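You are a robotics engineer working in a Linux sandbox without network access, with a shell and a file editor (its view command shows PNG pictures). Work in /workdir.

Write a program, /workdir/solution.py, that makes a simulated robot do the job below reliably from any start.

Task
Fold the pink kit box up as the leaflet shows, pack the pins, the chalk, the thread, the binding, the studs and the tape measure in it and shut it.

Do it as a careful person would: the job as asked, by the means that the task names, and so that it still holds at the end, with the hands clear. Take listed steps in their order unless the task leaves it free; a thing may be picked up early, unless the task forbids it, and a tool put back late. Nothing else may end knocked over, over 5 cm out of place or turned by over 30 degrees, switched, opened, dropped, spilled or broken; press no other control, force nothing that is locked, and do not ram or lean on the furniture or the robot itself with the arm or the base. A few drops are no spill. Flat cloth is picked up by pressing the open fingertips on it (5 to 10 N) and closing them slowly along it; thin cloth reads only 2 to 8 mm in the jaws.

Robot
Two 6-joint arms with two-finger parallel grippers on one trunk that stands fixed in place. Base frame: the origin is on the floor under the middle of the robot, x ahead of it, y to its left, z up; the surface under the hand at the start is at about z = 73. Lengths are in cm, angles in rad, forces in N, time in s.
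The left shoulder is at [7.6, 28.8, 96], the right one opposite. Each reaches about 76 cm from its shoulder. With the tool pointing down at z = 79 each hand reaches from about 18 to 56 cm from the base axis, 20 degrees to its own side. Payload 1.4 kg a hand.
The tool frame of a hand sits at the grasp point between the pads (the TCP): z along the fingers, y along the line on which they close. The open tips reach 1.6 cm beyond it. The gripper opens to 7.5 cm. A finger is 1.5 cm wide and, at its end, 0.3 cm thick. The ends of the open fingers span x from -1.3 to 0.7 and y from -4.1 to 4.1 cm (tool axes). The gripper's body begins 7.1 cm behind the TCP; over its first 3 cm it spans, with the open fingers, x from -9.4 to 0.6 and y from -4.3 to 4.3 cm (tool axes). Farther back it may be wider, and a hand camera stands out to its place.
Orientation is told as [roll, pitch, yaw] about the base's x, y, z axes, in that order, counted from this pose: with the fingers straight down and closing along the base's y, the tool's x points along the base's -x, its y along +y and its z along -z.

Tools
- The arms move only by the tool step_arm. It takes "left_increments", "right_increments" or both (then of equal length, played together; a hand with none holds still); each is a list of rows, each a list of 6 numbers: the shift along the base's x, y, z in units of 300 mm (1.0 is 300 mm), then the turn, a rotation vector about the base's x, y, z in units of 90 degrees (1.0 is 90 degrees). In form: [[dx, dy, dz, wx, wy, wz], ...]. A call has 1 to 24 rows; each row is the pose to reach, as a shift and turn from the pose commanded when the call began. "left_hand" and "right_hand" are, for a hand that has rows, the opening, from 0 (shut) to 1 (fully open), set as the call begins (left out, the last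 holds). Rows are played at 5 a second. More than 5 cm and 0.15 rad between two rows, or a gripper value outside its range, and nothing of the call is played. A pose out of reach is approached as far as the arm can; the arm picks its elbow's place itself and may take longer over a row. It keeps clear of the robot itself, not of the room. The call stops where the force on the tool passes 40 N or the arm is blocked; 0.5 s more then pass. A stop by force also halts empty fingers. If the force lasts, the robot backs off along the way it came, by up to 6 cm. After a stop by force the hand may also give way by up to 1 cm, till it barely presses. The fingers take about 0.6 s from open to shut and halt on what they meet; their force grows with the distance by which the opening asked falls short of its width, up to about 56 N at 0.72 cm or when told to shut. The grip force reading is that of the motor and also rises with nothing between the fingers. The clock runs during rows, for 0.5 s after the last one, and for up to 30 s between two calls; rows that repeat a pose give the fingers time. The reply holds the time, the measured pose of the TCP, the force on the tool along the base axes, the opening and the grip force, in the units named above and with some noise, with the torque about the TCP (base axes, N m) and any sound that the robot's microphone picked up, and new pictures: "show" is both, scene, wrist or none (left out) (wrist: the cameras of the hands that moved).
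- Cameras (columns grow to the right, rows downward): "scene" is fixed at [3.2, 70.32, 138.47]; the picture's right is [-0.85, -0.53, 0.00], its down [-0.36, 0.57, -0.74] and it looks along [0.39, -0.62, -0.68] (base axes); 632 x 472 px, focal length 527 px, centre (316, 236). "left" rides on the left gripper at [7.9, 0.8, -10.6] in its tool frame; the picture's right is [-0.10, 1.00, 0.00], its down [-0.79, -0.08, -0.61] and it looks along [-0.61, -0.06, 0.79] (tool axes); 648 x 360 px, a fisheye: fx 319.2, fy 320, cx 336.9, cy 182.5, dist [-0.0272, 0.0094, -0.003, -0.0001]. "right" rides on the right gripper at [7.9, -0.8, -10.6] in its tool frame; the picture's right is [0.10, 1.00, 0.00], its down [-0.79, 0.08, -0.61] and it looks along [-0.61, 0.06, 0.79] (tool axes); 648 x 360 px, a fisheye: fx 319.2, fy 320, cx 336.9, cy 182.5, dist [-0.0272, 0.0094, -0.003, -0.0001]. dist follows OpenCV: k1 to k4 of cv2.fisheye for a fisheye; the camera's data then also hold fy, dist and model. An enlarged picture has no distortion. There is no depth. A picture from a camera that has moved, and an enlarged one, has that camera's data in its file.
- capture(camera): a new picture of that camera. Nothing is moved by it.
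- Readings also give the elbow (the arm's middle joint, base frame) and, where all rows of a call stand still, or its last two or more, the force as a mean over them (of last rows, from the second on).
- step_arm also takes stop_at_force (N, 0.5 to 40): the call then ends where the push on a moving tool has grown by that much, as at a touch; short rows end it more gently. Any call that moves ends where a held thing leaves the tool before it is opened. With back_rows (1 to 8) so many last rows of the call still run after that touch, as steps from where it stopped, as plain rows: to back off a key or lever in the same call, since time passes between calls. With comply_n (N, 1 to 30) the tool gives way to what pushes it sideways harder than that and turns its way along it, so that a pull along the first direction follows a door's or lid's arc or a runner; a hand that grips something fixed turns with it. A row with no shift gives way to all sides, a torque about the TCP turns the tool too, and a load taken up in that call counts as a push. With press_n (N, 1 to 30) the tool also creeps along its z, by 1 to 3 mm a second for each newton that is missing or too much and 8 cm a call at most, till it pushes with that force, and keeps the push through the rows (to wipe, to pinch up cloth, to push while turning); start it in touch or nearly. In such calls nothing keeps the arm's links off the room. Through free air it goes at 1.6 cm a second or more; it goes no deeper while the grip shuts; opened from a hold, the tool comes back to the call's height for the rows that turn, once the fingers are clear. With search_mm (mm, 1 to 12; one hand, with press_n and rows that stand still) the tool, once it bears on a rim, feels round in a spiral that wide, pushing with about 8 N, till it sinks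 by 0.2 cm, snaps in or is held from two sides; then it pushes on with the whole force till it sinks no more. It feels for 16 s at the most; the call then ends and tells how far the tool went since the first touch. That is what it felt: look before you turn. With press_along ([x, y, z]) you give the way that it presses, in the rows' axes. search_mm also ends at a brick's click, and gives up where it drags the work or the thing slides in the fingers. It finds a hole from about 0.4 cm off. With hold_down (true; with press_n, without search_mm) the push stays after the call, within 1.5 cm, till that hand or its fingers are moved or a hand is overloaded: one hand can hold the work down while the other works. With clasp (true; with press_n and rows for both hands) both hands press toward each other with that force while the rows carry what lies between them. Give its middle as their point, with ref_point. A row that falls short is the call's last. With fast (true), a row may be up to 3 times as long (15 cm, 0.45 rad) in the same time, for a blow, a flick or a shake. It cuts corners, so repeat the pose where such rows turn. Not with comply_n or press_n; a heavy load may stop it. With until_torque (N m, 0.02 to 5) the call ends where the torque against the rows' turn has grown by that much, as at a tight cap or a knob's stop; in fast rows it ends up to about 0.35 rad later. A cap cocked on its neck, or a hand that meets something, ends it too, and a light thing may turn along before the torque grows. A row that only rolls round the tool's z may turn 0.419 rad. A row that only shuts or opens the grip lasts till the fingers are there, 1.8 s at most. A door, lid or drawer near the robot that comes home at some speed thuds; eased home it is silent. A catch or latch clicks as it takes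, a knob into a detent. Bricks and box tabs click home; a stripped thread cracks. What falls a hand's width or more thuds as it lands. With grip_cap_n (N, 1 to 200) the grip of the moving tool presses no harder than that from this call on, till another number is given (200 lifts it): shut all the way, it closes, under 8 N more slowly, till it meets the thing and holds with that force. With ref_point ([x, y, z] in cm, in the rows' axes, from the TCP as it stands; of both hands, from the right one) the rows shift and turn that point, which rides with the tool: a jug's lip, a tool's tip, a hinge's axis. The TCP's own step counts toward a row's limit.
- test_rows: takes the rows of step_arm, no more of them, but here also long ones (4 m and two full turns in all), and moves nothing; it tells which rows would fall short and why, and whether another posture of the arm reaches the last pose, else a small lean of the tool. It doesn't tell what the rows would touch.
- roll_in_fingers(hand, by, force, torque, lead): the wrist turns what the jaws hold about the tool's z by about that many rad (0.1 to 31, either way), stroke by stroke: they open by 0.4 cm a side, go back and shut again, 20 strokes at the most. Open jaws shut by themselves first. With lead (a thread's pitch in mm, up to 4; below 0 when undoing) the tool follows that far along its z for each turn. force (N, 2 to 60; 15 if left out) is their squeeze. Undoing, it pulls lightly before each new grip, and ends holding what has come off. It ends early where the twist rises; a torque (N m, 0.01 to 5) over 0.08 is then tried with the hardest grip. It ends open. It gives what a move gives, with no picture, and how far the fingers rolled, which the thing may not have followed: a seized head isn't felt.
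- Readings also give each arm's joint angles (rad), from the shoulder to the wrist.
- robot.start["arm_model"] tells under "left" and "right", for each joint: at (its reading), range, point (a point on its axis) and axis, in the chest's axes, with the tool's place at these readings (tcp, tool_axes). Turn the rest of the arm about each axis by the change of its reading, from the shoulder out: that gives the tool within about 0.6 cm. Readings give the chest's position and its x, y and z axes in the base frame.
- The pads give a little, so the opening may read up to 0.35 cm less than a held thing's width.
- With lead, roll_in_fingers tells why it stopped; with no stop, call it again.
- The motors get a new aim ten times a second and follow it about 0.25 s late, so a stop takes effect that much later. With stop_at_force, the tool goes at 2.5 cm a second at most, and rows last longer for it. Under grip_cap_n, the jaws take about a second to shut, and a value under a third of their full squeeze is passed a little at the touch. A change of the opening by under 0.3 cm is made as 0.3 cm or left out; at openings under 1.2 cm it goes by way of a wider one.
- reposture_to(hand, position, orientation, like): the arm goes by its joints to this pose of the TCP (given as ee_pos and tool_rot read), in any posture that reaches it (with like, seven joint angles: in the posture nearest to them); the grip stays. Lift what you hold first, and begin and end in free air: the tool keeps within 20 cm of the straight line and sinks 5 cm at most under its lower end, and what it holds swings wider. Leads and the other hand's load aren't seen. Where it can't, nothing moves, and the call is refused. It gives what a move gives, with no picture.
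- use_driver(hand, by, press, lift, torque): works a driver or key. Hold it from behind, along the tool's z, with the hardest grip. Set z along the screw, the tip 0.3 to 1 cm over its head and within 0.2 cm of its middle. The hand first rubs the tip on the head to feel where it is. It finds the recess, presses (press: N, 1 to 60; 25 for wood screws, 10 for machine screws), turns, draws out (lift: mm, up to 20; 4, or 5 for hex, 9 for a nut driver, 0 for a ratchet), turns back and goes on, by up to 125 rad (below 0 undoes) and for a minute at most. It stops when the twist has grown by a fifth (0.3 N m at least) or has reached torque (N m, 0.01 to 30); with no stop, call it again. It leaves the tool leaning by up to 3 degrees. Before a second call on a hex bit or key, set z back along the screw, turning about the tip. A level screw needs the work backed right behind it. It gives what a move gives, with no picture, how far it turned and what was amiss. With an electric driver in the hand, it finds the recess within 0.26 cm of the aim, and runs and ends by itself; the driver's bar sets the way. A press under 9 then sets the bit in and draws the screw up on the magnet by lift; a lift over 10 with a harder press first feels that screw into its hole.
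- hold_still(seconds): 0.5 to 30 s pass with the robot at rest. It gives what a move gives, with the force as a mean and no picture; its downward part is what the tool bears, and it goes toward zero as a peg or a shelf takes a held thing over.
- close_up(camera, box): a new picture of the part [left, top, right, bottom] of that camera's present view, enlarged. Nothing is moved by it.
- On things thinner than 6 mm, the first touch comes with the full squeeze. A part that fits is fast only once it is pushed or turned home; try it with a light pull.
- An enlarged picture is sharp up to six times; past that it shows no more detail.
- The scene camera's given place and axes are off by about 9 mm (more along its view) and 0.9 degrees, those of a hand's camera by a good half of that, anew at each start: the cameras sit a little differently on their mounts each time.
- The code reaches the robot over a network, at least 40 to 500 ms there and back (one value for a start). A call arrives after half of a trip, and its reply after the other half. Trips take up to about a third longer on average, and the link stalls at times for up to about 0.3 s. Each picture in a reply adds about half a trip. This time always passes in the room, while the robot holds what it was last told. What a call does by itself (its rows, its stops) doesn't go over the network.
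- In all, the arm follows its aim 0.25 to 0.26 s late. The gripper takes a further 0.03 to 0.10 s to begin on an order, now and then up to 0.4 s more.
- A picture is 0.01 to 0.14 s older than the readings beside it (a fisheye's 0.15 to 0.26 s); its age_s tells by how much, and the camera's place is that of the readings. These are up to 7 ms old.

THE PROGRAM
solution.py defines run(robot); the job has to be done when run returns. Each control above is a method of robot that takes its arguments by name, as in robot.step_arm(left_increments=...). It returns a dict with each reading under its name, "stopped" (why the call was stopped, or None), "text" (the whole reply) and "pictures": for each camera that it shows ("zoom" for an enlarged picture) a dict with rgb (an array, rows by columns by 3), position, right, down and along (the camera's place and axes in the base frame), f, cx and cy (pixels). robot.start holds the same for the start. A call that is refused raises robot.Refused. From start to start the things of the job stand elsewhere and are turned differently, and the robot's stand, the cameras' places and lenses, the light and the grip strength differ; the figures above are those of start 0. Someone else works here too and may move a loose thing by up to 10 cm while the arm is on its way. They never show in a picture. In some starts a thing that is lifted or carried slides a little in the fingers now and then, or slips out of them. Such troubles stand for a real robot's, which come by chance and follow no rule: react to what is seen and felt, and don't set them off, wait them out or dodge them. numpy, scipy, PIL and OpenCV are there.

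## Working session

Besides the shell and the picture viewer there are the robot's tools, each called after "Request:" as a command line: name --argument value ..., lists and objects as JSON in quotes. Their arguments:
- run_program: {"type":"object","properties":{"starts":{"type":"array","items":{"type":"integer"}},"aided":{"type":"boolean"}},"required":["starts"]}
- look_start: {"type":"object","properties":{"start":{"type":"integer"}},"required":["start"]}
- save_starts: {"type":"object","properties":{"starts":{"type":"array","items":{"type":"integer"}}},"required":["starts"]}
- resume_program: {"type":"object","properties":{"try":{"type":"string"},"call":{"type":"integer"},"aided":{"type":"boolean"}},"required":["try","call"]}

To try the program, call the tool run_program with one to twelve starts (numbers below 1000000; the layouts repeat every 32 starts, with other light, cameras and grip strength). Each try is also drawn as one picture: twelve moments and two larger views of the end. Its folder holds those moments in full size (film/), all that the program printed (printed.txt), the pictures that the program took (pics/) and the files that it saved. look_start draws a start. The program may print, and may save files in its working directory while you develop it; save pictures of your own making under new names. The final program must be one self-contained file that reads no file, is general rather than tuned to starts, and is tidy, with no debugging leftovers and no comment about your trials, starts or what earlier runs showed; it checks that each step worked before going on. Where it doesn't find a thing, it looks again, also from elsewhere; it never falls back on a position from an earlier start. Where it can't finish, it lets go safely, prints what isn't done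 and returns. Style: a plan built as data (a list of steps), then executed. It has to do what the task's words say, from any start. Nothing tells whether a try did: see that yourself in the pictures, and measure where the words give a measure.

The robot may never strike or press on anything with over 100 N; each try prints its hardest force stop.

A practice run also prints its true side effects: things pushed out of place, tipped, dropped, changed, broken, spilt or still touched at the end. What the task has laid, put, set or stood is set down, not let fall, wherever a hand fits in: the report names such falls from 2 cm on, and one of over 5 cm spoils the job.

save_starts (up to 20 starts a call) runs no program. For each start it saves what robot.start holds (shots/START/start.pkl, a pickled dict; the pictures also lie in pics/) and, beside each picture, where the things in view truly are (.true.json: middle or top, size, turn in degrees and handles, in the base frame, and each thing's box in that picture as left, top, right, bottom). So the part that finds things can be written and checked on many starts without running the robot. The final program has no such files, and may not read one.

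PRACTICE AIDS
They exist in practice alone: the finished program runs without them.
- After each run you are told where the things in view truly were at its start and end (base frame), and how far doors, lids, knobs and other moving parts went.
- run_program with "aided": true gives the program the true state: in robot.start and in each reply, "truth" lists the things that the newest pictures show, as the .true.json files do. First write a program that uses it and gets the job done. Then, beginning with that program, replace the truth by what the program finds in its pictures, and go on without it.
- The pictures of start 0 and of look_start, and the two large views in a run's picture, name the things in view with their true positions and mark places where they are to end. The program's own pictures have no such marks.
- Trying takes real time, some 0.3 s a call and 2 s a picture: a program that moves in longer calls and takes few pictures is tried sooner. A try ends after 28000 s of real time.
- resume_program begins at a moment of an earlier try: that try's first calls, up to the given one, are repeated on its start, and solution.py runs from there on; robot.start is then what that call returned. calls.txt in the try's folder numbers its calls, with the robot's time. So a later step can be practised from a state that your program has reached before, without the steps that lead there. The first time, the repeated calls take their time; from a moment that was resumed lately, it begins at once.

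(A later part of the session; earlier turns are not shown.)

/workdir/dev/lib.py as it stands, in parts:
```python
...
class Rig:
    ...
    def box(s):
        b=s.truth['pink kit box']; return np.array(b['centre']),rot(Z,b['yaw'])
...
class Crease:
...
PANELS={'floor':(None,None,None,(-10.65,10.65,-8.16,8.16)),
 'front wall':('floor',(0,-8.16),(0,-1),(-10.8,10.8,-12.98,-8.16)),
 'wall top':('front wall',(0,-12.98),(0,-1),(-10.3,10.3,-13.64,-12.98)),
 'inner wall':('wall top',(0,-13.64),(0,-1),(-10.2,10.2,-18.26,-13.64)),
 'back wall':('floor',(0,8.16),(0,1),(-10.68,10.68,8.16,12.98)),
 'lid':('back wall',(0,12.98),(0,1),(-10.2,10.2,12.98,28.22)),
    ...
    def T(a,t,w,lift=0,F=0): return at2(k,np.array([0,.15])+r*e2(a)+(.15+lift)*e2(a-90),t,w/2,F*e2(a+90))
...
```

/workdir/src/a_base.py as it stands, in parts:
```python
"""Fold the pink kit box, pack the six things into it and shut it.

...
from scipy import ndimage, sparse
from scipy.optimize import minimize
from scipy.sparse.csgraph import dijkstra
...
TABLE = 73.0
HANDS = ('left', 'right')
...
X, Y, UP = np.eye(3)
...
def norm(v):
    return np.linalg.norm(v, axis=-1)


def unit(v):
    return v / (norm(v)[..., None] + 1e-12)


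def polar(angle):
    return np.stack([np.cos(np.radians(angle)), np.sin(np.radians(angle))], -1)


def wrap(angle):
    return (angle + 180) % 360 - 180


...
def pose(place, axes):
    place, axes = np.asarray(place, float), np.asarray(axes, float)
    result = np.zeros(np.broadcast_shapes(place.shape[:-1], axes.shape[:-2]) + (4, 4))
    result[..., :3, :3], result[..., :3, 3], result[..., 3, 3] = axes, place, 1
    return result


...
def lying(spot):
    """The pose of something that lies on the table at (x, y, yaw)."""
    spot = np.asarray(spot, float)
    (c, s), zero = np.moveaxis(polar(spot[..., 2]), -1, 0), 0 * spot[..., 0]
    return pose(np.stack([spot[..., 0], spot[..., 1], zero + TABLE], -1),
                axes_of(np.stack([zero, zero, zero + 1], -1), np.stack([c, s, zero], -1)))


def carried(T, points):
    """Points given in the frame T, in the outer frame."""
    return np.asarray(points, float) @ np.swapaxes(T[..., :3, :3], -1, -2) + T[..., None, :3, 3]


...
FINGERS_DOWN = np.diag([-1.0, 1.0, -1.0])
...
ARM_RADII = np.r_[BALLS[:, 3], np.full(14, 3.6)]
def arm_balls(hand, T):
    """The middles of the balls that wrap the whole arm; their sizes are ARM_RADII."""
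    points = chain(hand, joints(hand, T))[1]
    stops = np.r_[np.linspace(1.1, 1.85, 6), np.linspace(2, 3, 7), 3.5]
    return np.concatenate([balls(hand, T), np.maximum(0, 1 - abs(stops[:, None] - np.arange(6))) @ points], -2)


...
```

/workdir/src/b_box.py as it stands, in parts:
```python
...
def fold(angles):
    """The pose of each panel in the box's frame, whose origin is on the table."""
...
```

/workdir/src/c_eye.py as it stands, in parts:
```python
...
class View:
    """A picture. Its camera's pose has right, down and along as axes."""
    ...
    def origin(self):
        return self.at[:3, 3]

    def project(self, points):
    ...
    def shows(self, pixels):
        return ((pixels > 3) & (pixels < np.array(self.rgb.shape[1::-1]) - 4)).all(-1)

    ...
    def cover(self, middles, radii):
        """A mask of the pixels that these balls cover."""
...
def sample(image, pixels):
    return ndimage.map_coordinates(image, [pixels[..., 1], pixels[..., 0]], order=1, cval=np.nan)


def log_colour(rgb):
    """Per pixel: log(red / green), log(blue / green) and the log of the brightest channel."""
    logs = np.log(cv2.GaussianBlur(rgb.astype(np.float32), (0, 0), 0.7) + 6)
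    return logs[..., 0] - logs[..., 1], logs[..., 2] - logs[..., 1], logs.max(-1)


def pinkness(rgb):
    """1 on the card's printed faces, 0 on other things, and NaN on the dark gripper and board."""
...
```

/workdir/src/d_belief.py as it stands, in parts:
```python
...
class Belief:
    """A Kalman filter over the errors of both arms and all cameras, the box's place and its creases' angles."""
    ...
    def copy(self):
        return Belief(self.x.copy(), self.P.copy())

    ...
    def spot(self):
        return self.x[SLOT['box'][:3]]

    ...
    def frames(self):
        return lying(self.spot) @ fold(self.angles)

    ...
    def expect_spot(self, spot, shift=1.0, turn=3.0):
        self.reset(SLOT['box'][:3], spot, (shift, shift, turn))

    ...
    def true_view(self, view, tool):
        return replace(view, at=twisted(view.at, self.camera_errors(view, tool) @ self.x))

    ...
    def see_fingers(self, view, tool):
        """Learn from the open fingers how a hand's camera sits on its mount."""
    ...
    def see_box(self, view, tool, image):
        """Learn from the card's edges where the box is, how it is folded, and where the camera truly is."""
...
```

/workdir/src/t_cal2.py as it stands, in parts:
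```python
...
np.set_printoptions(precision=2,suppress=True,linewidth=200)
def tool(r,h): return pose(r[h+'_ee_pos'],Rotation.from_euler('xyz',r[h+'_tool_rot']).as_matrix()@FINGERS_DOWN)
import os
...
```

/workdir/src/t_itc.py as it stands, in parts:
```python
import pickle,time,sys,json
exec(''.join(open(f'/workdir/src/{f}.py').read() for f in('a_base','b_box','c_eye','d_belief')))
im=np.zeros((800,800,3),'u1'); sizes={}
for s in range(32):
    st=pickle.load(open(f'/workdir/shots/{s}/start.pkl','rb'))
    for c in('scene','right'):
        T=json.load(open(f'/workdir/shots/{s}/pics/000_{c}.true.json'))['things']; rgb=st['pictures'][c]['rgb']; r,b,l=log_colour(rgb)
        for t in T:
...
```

View /tmp/a.png

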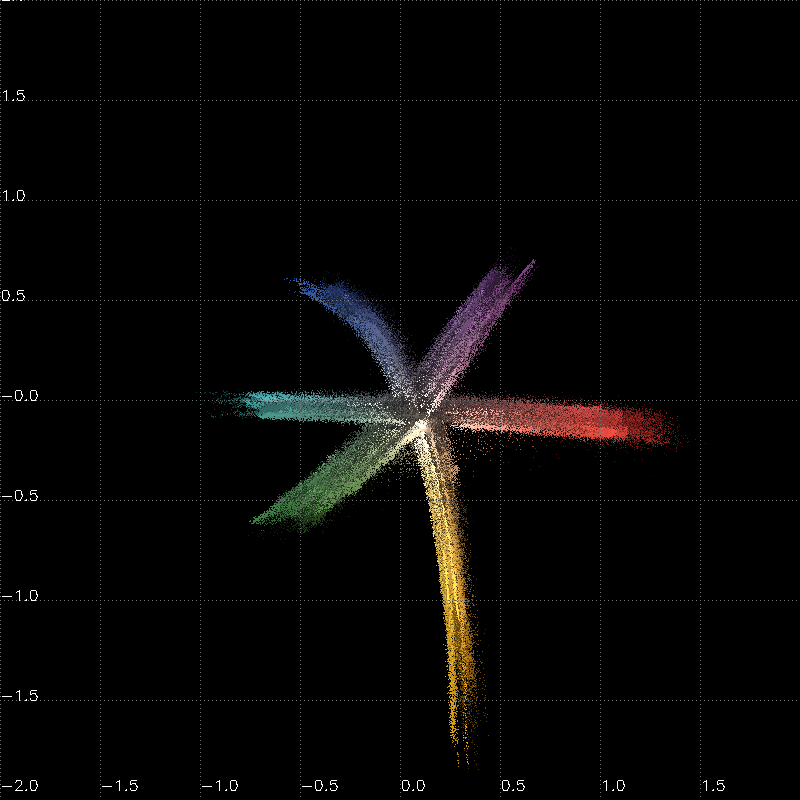

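```bash
cd /workdir && cat > src/e_room.py <<'E'

# ---------------------------------------------------------------- the table and what is on it

@dataclass(frozen=True)
class Thing:
    """Something to pack: its size, its colour as log_colour gives it, and its place in the box."""
    size: tuple
    round: bool
    colour: tuple
    slot: tuple


THINGS = {
    'pins': Thing((5.4, 3.6, 1.8), False, (-0.35, 0.53), (-6.3, -3.0)),
    'chalk': Thing((5.0, 4.0, 1.7), False, (0.28, -1.25), (6.1, 3.4)),
    'thread': Thing((5.6, 3.8, 1.9), False, (-0.5, -0.53), (6.2, -3.0)),
    'binding': Thing((5.4, 3.4, 1.8), False, (0.48, 0.55), (-6.4, 3.4)),
    'studs': Thing((4.5, 4.5, 1.8), True, (-0.65, -0.02), (0.0, -3.0)),
    'tape measure': Thing((4.8, 4.8, 1.8), True, (1.15, -0.12), (-0.3, 3.4))}
GREY = np.array([0.08, -0.06])
BOARD = 0.9

CELL, CORNER = 0.5, np.array([-10.0, -70.0])
PLANE = np.stack(np.meshgrid(CORNER[0] + CELL * np.arange(220), CORNER[1] + CELL * np.arange(320), TABLE, indexing='ij'), -1)[:, :, 0]


def painted(polygons):
    """A map of the table's cells that lie in any of these convex polygons."""
    mask = np.zeros(PLANE.shape[:2], np.uint8)
    for polygon in polygons:
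        cells = ((np.asarray(polygon)[:, :2] - CORNER) / CELL)[:, ::-1]
        cv2.fillConvexPoly(mask, cv2.convexHull(np.round(16 * cells).astype(np.int32)), 1, shift=4)
    return mask > 0


def signed_distance(mask):
    return CELL * (ndimage.distance_transform_edt(~mask) - ndimage.distance_transform_edt(mask))


def grown(mask, by):
    """The mask widened by so many cm, or narrowed if that is negative."""
    return signed_distance(mask) <= by if mask.any() else mask


def lookup(chart, points):
    cells = np.moveaxis((points[..., :2] - CORNER) / CELL, -1, 0)
    return ndimage.map_coordinates(chart, cells, order=1, mode='nearest')


def outlines(frames):
    return [carried(T, [(*corner, 0) for corner in BLANK[name].outline]) for T, name in zip(frames, PANELS)]


def likely_spots(view, image, angles, near, count=4):
    """The spots at which the box, folded like this, best matches the pink in a picture."""
    evidence = np.nan_to_num(sample(image, view.project(PLANE)) - 0.5).astype(np.float32)
    middle = np.array(PLANE.shape[:2]) // 2
    matches = []
    for yaw in range(-180, 180, 4):
        shapes = [view.origin + (p - view.origin) * (view.origin[2] - TABLE) / (view.origin[2] - p[:, 2:])
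                  for p in outlines(lying((*near, yaw)) @ fold(angles))]
        shadow = painted([p[:, :2] - near + PLANE[tuple(middle)][:2] for p in shapes]).astype(np.uint8)
        kernel = (shadow - 0.5 * (cv2.dilate(shadow, np.ones((9, 9))) - shadow)).astype(np.float32)
        scores = cv2.filter2D(evidence, -1, kernel, borderType=cv2.BORDER_CONSTANT)
        matches.append((scores.max(), *PLANE[np.unravel_index(scores.argmax(), scores.shape)][:2], yaw))
    spots = []
    for _, *spot in sorted(matches, reverse=True):
        if all(abs(wrap(spot[2] - other[2])) > 20 for other in spots):
            spots.append(np.array(spot))
    return spots[:count]


def thing_corners(thing, spot, foot):
    rim = polar(np.arange(0, 360, 15)) if thing.round else np.array([(1, 1), (1, -1), (-1, -1), (-1, 1)])
    return carried(lying(spot), [(*xy, foot + z) for xy in rim * thing.size[:2] / 2 for z in (0, thing.size[2])])


def find_thing(view, thing, foot_at):
    """Fit a thing to each patch of its colour; a list of (miss in cm, spot, height of its foot)."""
    colours = np.stack(log_colour(view.rgb)[:2], -1) - GREY
    hue = thing.colour - GREY
    mask = (colours @ hue > 0.62 * hue @ hue) & (abs(colours @ unit(hue)[::-1].T * 0 + np.cross(colours, unit(hue))) < 0.17)
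    mask = ndimage.binary_opening(mask, np.ones((2, 2)))
    labels, count = ndimage.label(ndimage.binary_dilation(mask, iterations=3))
    ways, grid, fits = polar(np.arange(0, 360, 10)), PLANE[::2, ::2].reshape(-1, 3) + 2 * UP, []
    grid_pixels = view.project(grid)
    for label in 1 + np.argsort(-np.bincount(labels[mask], minlength=count + 1)[1:])[:3]:
        pixels = np.argwhere(mask & (labels == label))[:, ::-1]
        if len(pixels) < 25 or not view.shows(pixels).all():
            continue
        extents = (pixels @ ways.T).max(0) + 0.7
        place = grid[norm(grid_pixels - (pixels.min(0) + pixels.max(0)) / 2).argmin()]
        foot, scale = foot_at(place), norm(place - view.origin) / view.focal[0]

        def misses(spot):
            return scale * ((view.project(thing_corners(thing, spot, foot)) @ ways.T).max(0) - extents)

        fit = min((least_squares(misses, (*place[:2], yaw), loss='cauchy', f_scale=0.15, x_scale=(1, 1, 20), max_nfev=20)
                   for yaw in ((0,) if thing.round else (0, 45, 90, 135))), key=lambda fit: fit.cost)
        fits.append((abs(fit.fun).mean(), fit.x, foot))
    return sorted(fits, key=lambda fit: fit[0])


class Room:
    """Maps of the table top, of the board on it, and of everything taller."""

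    def __init__(self, sights, frames, places):
        card = painted(outlines(frames))
        wood, other = np.zeros((2, *card.shape), bool)
        for view, hidden in sights:
            bare, cluttered = self.read(view, hidden, card, wood)
            wood, other = wood | bare, other | cluttered
        tray = painted([places])
        self.board = grown(grown(~wood & ~grown(card, 0.5) & grown(tray, 8), -2), 2) | grown(tray, 3)
        table = painted([PLANE[wood | self.board | painted(outlines(frames)[:1])]])
        before = np.logical_or.accumulate(table[::-1])[::-1] & ~np.logical_or.accumulate(grown(table, -3))
        tall = grown(grown((other | ~table) & ~wood & ~card & ~before & ~grown(self.board, 1), -1.5), 1.5)
        self.to_edge = -signed_distance(table)
        self.to_board = signed_distance(self.board)
        self.to_tall = signed_distance(tall)

    @staticmethod
    def read(view, hidden, card, known):
        """The cells that one picture shows to be bare table top, and those it shows to be something else."""
        pixels = view.project(PLANE)
        red, blue, bright = (sample(np.where(hidden, np.nan, layer), pixels) for layer in log_colour(view.rgb))
        seen = (unit(view.origin - PLANE)[..., 2] > 0.4) & (bright > 4.6)
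        around = (grown(card, 6) | known) & ~grown(card, 1)
        wooden = seen & around & (red > 0.1) & (red < 0.4) & (blue < -0.18)
        if wooden.sum() < 100:
            return np.zeros_like(card), np.zeros_like(card)
        alike = (abs(red - np.median(red[wooden])) < 0.07) & (abs(blue - np.median(blue[wooden])) < 0.085)
        labels, count = ndimage.label(grown(seen & alike & (np.hypot(*np.gradient(bright)) < 0.12), -1.5))
        wide = [k for k in range(1, count + 1) if (labels == k).sum() > 250 and (around & (labels == k)).any()]
        return grown(np.isin(labels, wide), 2), seen & ~alike

    def gap(self, middles, radii):
        """The gap between balls and the surroundings, counting the board as high as what is on it."""
        over_board = np.maximum(lookup(self.to_board, middles), middles[..., 2] - TABLE - 2.8)
        return (np.minimum(lookup(self.to_tall, middles), over_board) - radii).min(-1)

E
sed -i 's/from scipy.optimize import minimize/from scipy.optimize import least_squares/' src/a_base.py
sed -i 's/(abs(colours @ unit(hue)\[::-1\].T \* 0 + np.cross(colours, unit(hue))) < 0.17)/(abs(colours @ (unit(hue)[::-1] * (1, -1))) < 0.17)/' src/e_room.py
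cat > src/t_room.py <<'E'
import pickle,time,sys,json
exec(''.join(open(f'/workdir/src/{f}.py').read() for f in('a_base','b_box','c_eye','d_belief','e_room')))
np.set_printoptions(precision=1,suppress=True,linewidth=200)
def tool(r,h): return pose(r[h+'_ee_pos'],Rotation.from_euler('xyz',r[h+'_tool_rot']).as_matrix()@FINGERS_DOWN)
ims=[]; OUT={}
for s in range(32):
    t0=time.time(); st=pickle.load(open(f'/workdir/shots/{s}/start.pkl','rb')); tr={}
    for c in('scene','left','right'): tr.update({t['name']:t for t in json.load(open(f'/workdir/shots/{s}/pics/000_{c}.true.json'))['things']})
    b=Belief(); V={c:View.of(c,st['pictures'][c]) for c in('scene','left','right')}; T={h:tool(st,h) for h in HANDS}; T['scene']=None
    hid={c:np.any([V[c].cover(arm_balls(h,T[h]),ARM_RADII+1) for h in HANDS if h!=c],0) for c in V}; I={c:np.where(hid[c],np.nan,pinkness(V[c].rgb)) for c in V}
    for h in HANDS: b.see_fingers(V[h],T[h])
    res=[]
    for sp in likely_spots(V['scene'],I['scene'],b.angles,np.array([40,15.])):
        c=b.copy(); c.expect_spot(sp); g=c.see_box(V['scene'],None,I['scene']); res.append((2*g[0]-g[1],g,c))
    res.sort(key=lambda r:-r[0]); b=res[0][2]; G=[b.see_box(V[h],T[h],I[h]) for h in HANDS]; e=b.spot-[*tr['pink kit box']['centre'][:2],tr['pink kit box']['yaw']]; e[2]=wrap(e[2])
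    W={c:b.true_view(V[c],T[c]) for c in V}; txt=''; places=[]
    for n,th in THINGS.items():
        f=sorted(sum((find_thing(W[c],th,lambda p:.9) for c in V),[]),key=lambda f:f[0])
        if n in tr: places.append(tr[n]['centre'][:2])
        elif f: places.append(f[0][1][:2])
        if f and n in tr: txt+=f" {f[0][0]:.2f}/{norm(f[0][1][:2]-tr[n]['centre'][:2]):.1f}"+('' if th.round else f"/{wrap(2*(f[0][1][2]-tr[n]['yaw']))/2:.0f}")
        else: txt+=' ?' if f else ' --'
    print(s,[r[1] for r in res[:2]],G,e,txt,round(time.time()-t0,1))
    R=Room([(W[c],hid[c]) for c in V],b.frames(),np.array(places)); OUT[s]=b.spot,R.__dict__,np.array(places),tr
    u=W['scene'].project(PLANE).astype('f4'); im=cv2.remap(V['scene'].rgb,u[...,0],u[...,1],cv2.INTER_LINEAR)
    im[R.to_tall<0]=im[R.to_tall<0]//2+(100,0,0); im[abs(R.to_edge)<.6]=0,0,255; im[abs(R.to_board)<.6]=0,255,0; im=im[::-1,::-1].copy(); cv2.putText(im,str(s),(5,20),0,.7,(0,255,0),2); ims.append(im)
ims+=[0*ims[0]]*3
cv2.imwrite('/tmp/a.png',np.vstack([np.hstack(ims[i:i+5]) for i in range(0,35,5)])[...,::-1]); pickle.dump(OUT,open('/tmp/rooms.pkl','wb'))
E
python3 src/t_room.py
```

```text
0 [(221, 230), (70, 229)] [(213, 219), (146, 155)] [0.3 0.2 0.3]  0.63/0.4/-57 0.24/0.6/-3 0.37/0.3/-1 0.16/0.4/-2 0.19/0.2 0.18/0.3 2.2
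1 [(199, 209), (97, 208)] [(219, 247), (220, 230)] [-0.8 -0.4 -0. ]  0.08/0.8/-0 0.26/0.8/0 0.20/0.9/-0 0.12/0.8/1 0.05/0.7 0.14/0.8 2.3
2 [(219, 240), (124, 228)] [(151, 159), (66, 68)] [ 1.  -0.5  0.8]  0.68/2.4/-42 0.41/1.6/11 0.13/1.3/1 0.22/1.4/2 0.07/1.5 0.07/1.1 2.2
3 [(279, 291), (134, 315)] [(168, 182), (237, 252)] [ 0.6 -0.2  0. ]  0.08/0.9/1 0.22/1.0/-1 0.26/1.0/-1 0.13/0.9/1 0.12/1.2 0.09/0.7 2.4
4 [(282, 297), (134, 304)] [(169, 177), (80, 86)] [ 0.8  0.4 -1.2]  0.08/0.6/-2 0.36/1.3/-14 0.45/0.5/-40 0.25/0.8/-15 0.10/0.7 0.06/0.7 2.4
5 [(288, 300), (114, 308)] [(130, 144), (180, 191)] [ 0.6 -0.1 -0.3]  1.25/0.8/-8 0.13/0.5/-2 0.12/0.7/2 0.12/0.6/-0 0.19/0.6 0.05/0.9 2.2
6 [(316, 332), (312, 327)] [(233, 248), (133, 140)] [ 0.1 -0.8  1. ]  0.19/1.3/3 0.20/1.1/1 0.15/0.9/3 0.09/1.1/0 0.05/1.4 0.03/1.0 2.3
7 [(241, 275), (109, 290)] [(166, 179), (142, 152)] [-0.1  0.2  0.1]  0.13/0.1/2 0.45/0.7/-89 0.19/0.3/0 0.13/0.3/1 0.15/0.4 0.13/0.0 2.2
8 [(197, 206), (94, 214)] [(122, 139), (136, 148)] [0.7 0.4 0.4]  0.46/0.8/1 0.15/0.9/1 0.57/1.5/3 0.25/1.0/1 0.08/0.9 0.11/1.0 2.3
9 [(260, 280), (96, 284)] [(203, 219), (151, 165)] [0.1 1.  0. ]  0.16/1.1/1 0.47/0.9/2 0.13/1.0/-1 0.22/0.9/-1 0.16/1.0 0.16/1.2 2.5
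10 [(276, 291), (106, 286)] [(177, 188), (113, 127)] [1.  0.1 0.4]  0.17/1.1/-0 0.42/1.5/7 0.12/1.2/-0 0.10/1.5/0 0.19/2.2 0.10/1.4 2.5
11 [(298, 312), (297, 312)] [(214, 230), (143, 163)] [-0.  -0.4 -0.1]  0.14/0.4/-1 0.26/0.2/1 0.11/0.3/-0 0.16/0.3/-2 0.61/1.1 0.09/0.4 2.5
12 [(259, 275), (112, 280)] [(243, 261), (155, 162)] [ 1.5 -1.4  0.1]  0.44/1.2/-4 0.16/1.8/-1 0.14/2.0/3 0.34/2.2/-5 0.14/1.9 0.10/2.1 2.4
13 [(338, 351), (337, 350)] [(229, 247), (128, 140)] [0.8 0.3 0.9]  0.33/1.4/4 0.60/2.1/17 0.23/1.5/-1 0.09/1.4/-0 0.39/1.9 0.08/1.4 2.5
14 [(292, 301), (131, 312)] [(168, 216), (218, 234)] [-0.  -0.1 -0.5]  0.69/2.4/6 0.43/0.8/9 0.08/0.3/0 0.16/0.2/-0 0.32/0.3 0.13/0.2 2.5
15 [(298, 307), (116, 304)] [(269, 303), (212, 227)] [ 0.7 -0.3 -0.1]  0.37/1.1/-10 0.14/0.6/-1 0.14/0.8/0 0.10/0.7/-0 0.14/0.9 0.07/0.8 2.4
16 [(285, 313), (117, 301)] [(210, 222), (158, 171)] [-0.5  0.3  0.4]  0.10/0.2/2 0.25/0.5/-1 0.40/1.2/20 0.13/0.4/-1 0.30/0.4 0.12/0.1 2.4
17 [(237, 241), (131, 212)] [(186, 202), (125, 139)] [-1.1  0.1  0.3]  0.17/1.0/0 0.20/0.9/0 0.22/0.9/-1 0.18/1.0/0 0.20/1.0 0.17/1.0 2.2
18 [(262, 282), (93, 282)] [(168, 183), (172, 195)] [ 0.  -0.4 -0.5]  0.43/0.9/-5 0.45/0.4/-2 0.16/0.3/3 0.13/0.4/1 0.24/0.5 0.11/0.3 2.2
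19 [(351, 364), (348, 360)] [(177, 188), (115, 133)] [-1.   0.7 -1.1]  0.12/1.5/0 0.56/2.2/84 0.27/1.6/5 0.42/1.6/-11 0.13/1.2 0.17/1.4 2.2
20 [(307, 325), (96, 301)] [(183, 202), (142, 152)] [ 0.9 -0.1 -0.1]  0.23/1.3/-1 0.60/1.1/-3 0.12/1.1/-2 0.13/1.0/-2 0.28/1.0 0.11/1.3 2.1
21 [(344, 361), (333, 357)] [(227, 238), (140, 147)] [0.3 0.1 0.2]  0.17/0.5/1 0.12/0.4/0 0.19/0.3/-1 0.19/0.5/-1 0.12/0.5 0.12/0.5 2.1
22 [(266, 280), (266, 280)] [(241, 263), (199, 203)] [ 0.5 -0.3 -0. ]  0.17/0.5/-2 0.14/0.2/-2 0.47/1.2/64 0.16/0.3/-1 0.08/0.4 0.10/0.5 2.1
23 [(281, 298), (117, 320)] [(207, 220), (153, 165)] [-0.3 -0.5  0. ]  0.19/0.3/-3 0.11/0.4/-1 0.11/0.6/-0 0.35/0.7/1 0.11/0.4 0.13/0.6 2.1
24 [(357, 371), (137, 377)] [(246, 265), (140, 150)] [-0.   0.5  0.4]  0.08/0.5/-1 0.25/0.8/1 0.20/0.7/-0 0.14/0.7/-1 0.24/0.5 0.13/0.7 2.1
25 [(252, 270), (127, 300)] [(305, 312), (235, 242)] [ 0.5 -0.   0.1]  0.36/0.8/6 0.48/0.6/4 0.13/0.5/-1 0.18/0.6/1 0.21/0.7 0.12/0.5 2.1
26 [(215, 223), (95, 224)] [(189, 196), (201, 222)] [ 0.2  0.1 -0.2]  0.24/0.4/1 0.23/0.4/0 0.15/0.3/-2 0.11/0.2/0 0.07/0.4 0.12/0.4 2.2
27 [(373, 389), (372, 389)] [(159, 176), (176, 179)] [ 1.2 -0.7  0.2]  0.09/2.0/-2 0.45/2.3/-89 0.11/1.6/0 0.10/1.7/1 0.37/1.7 0.08/1.8 2.2
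28 [(239, 279), (82, 280)] [(139, 149), (108, 120)] [-0.9 -0.9  1. ]  0.38/1.2/-6 0.23/0.8/4 0.11/0.9/0 0.31/1.3/-2 0.21/0.5 0.08/1.2 2.2
29 [(210, 219), (82, 223)] [(163, 170), (159, 168)] [0.5 0.1 0.2]  0.45/1.2/9 0.13/1.1/1 0.10/0.9/1 0.07/1.0/2 0.21/1.3 0.06/1.0 2.2
30 [(329, 348), (329, 348)] [(141, 154), (142, 159)] [-0.7 -0.7 -0.2]  0.25/0.6/3 0.25/1.1/1 0.37/0.7/7 0.57/1.2/-2 0.11/0.6 0.10/0.7 2.2
31 [(238, 247), (185, 243)] [(170, 181), (119, 135)] [-0.5  0.  -0.3]  1.36/6.0/-0 0.18/0.3/2 0.24/0.3/2 0.52/0.4/3 0.09/0.5 0.11/0.6 2.2
```

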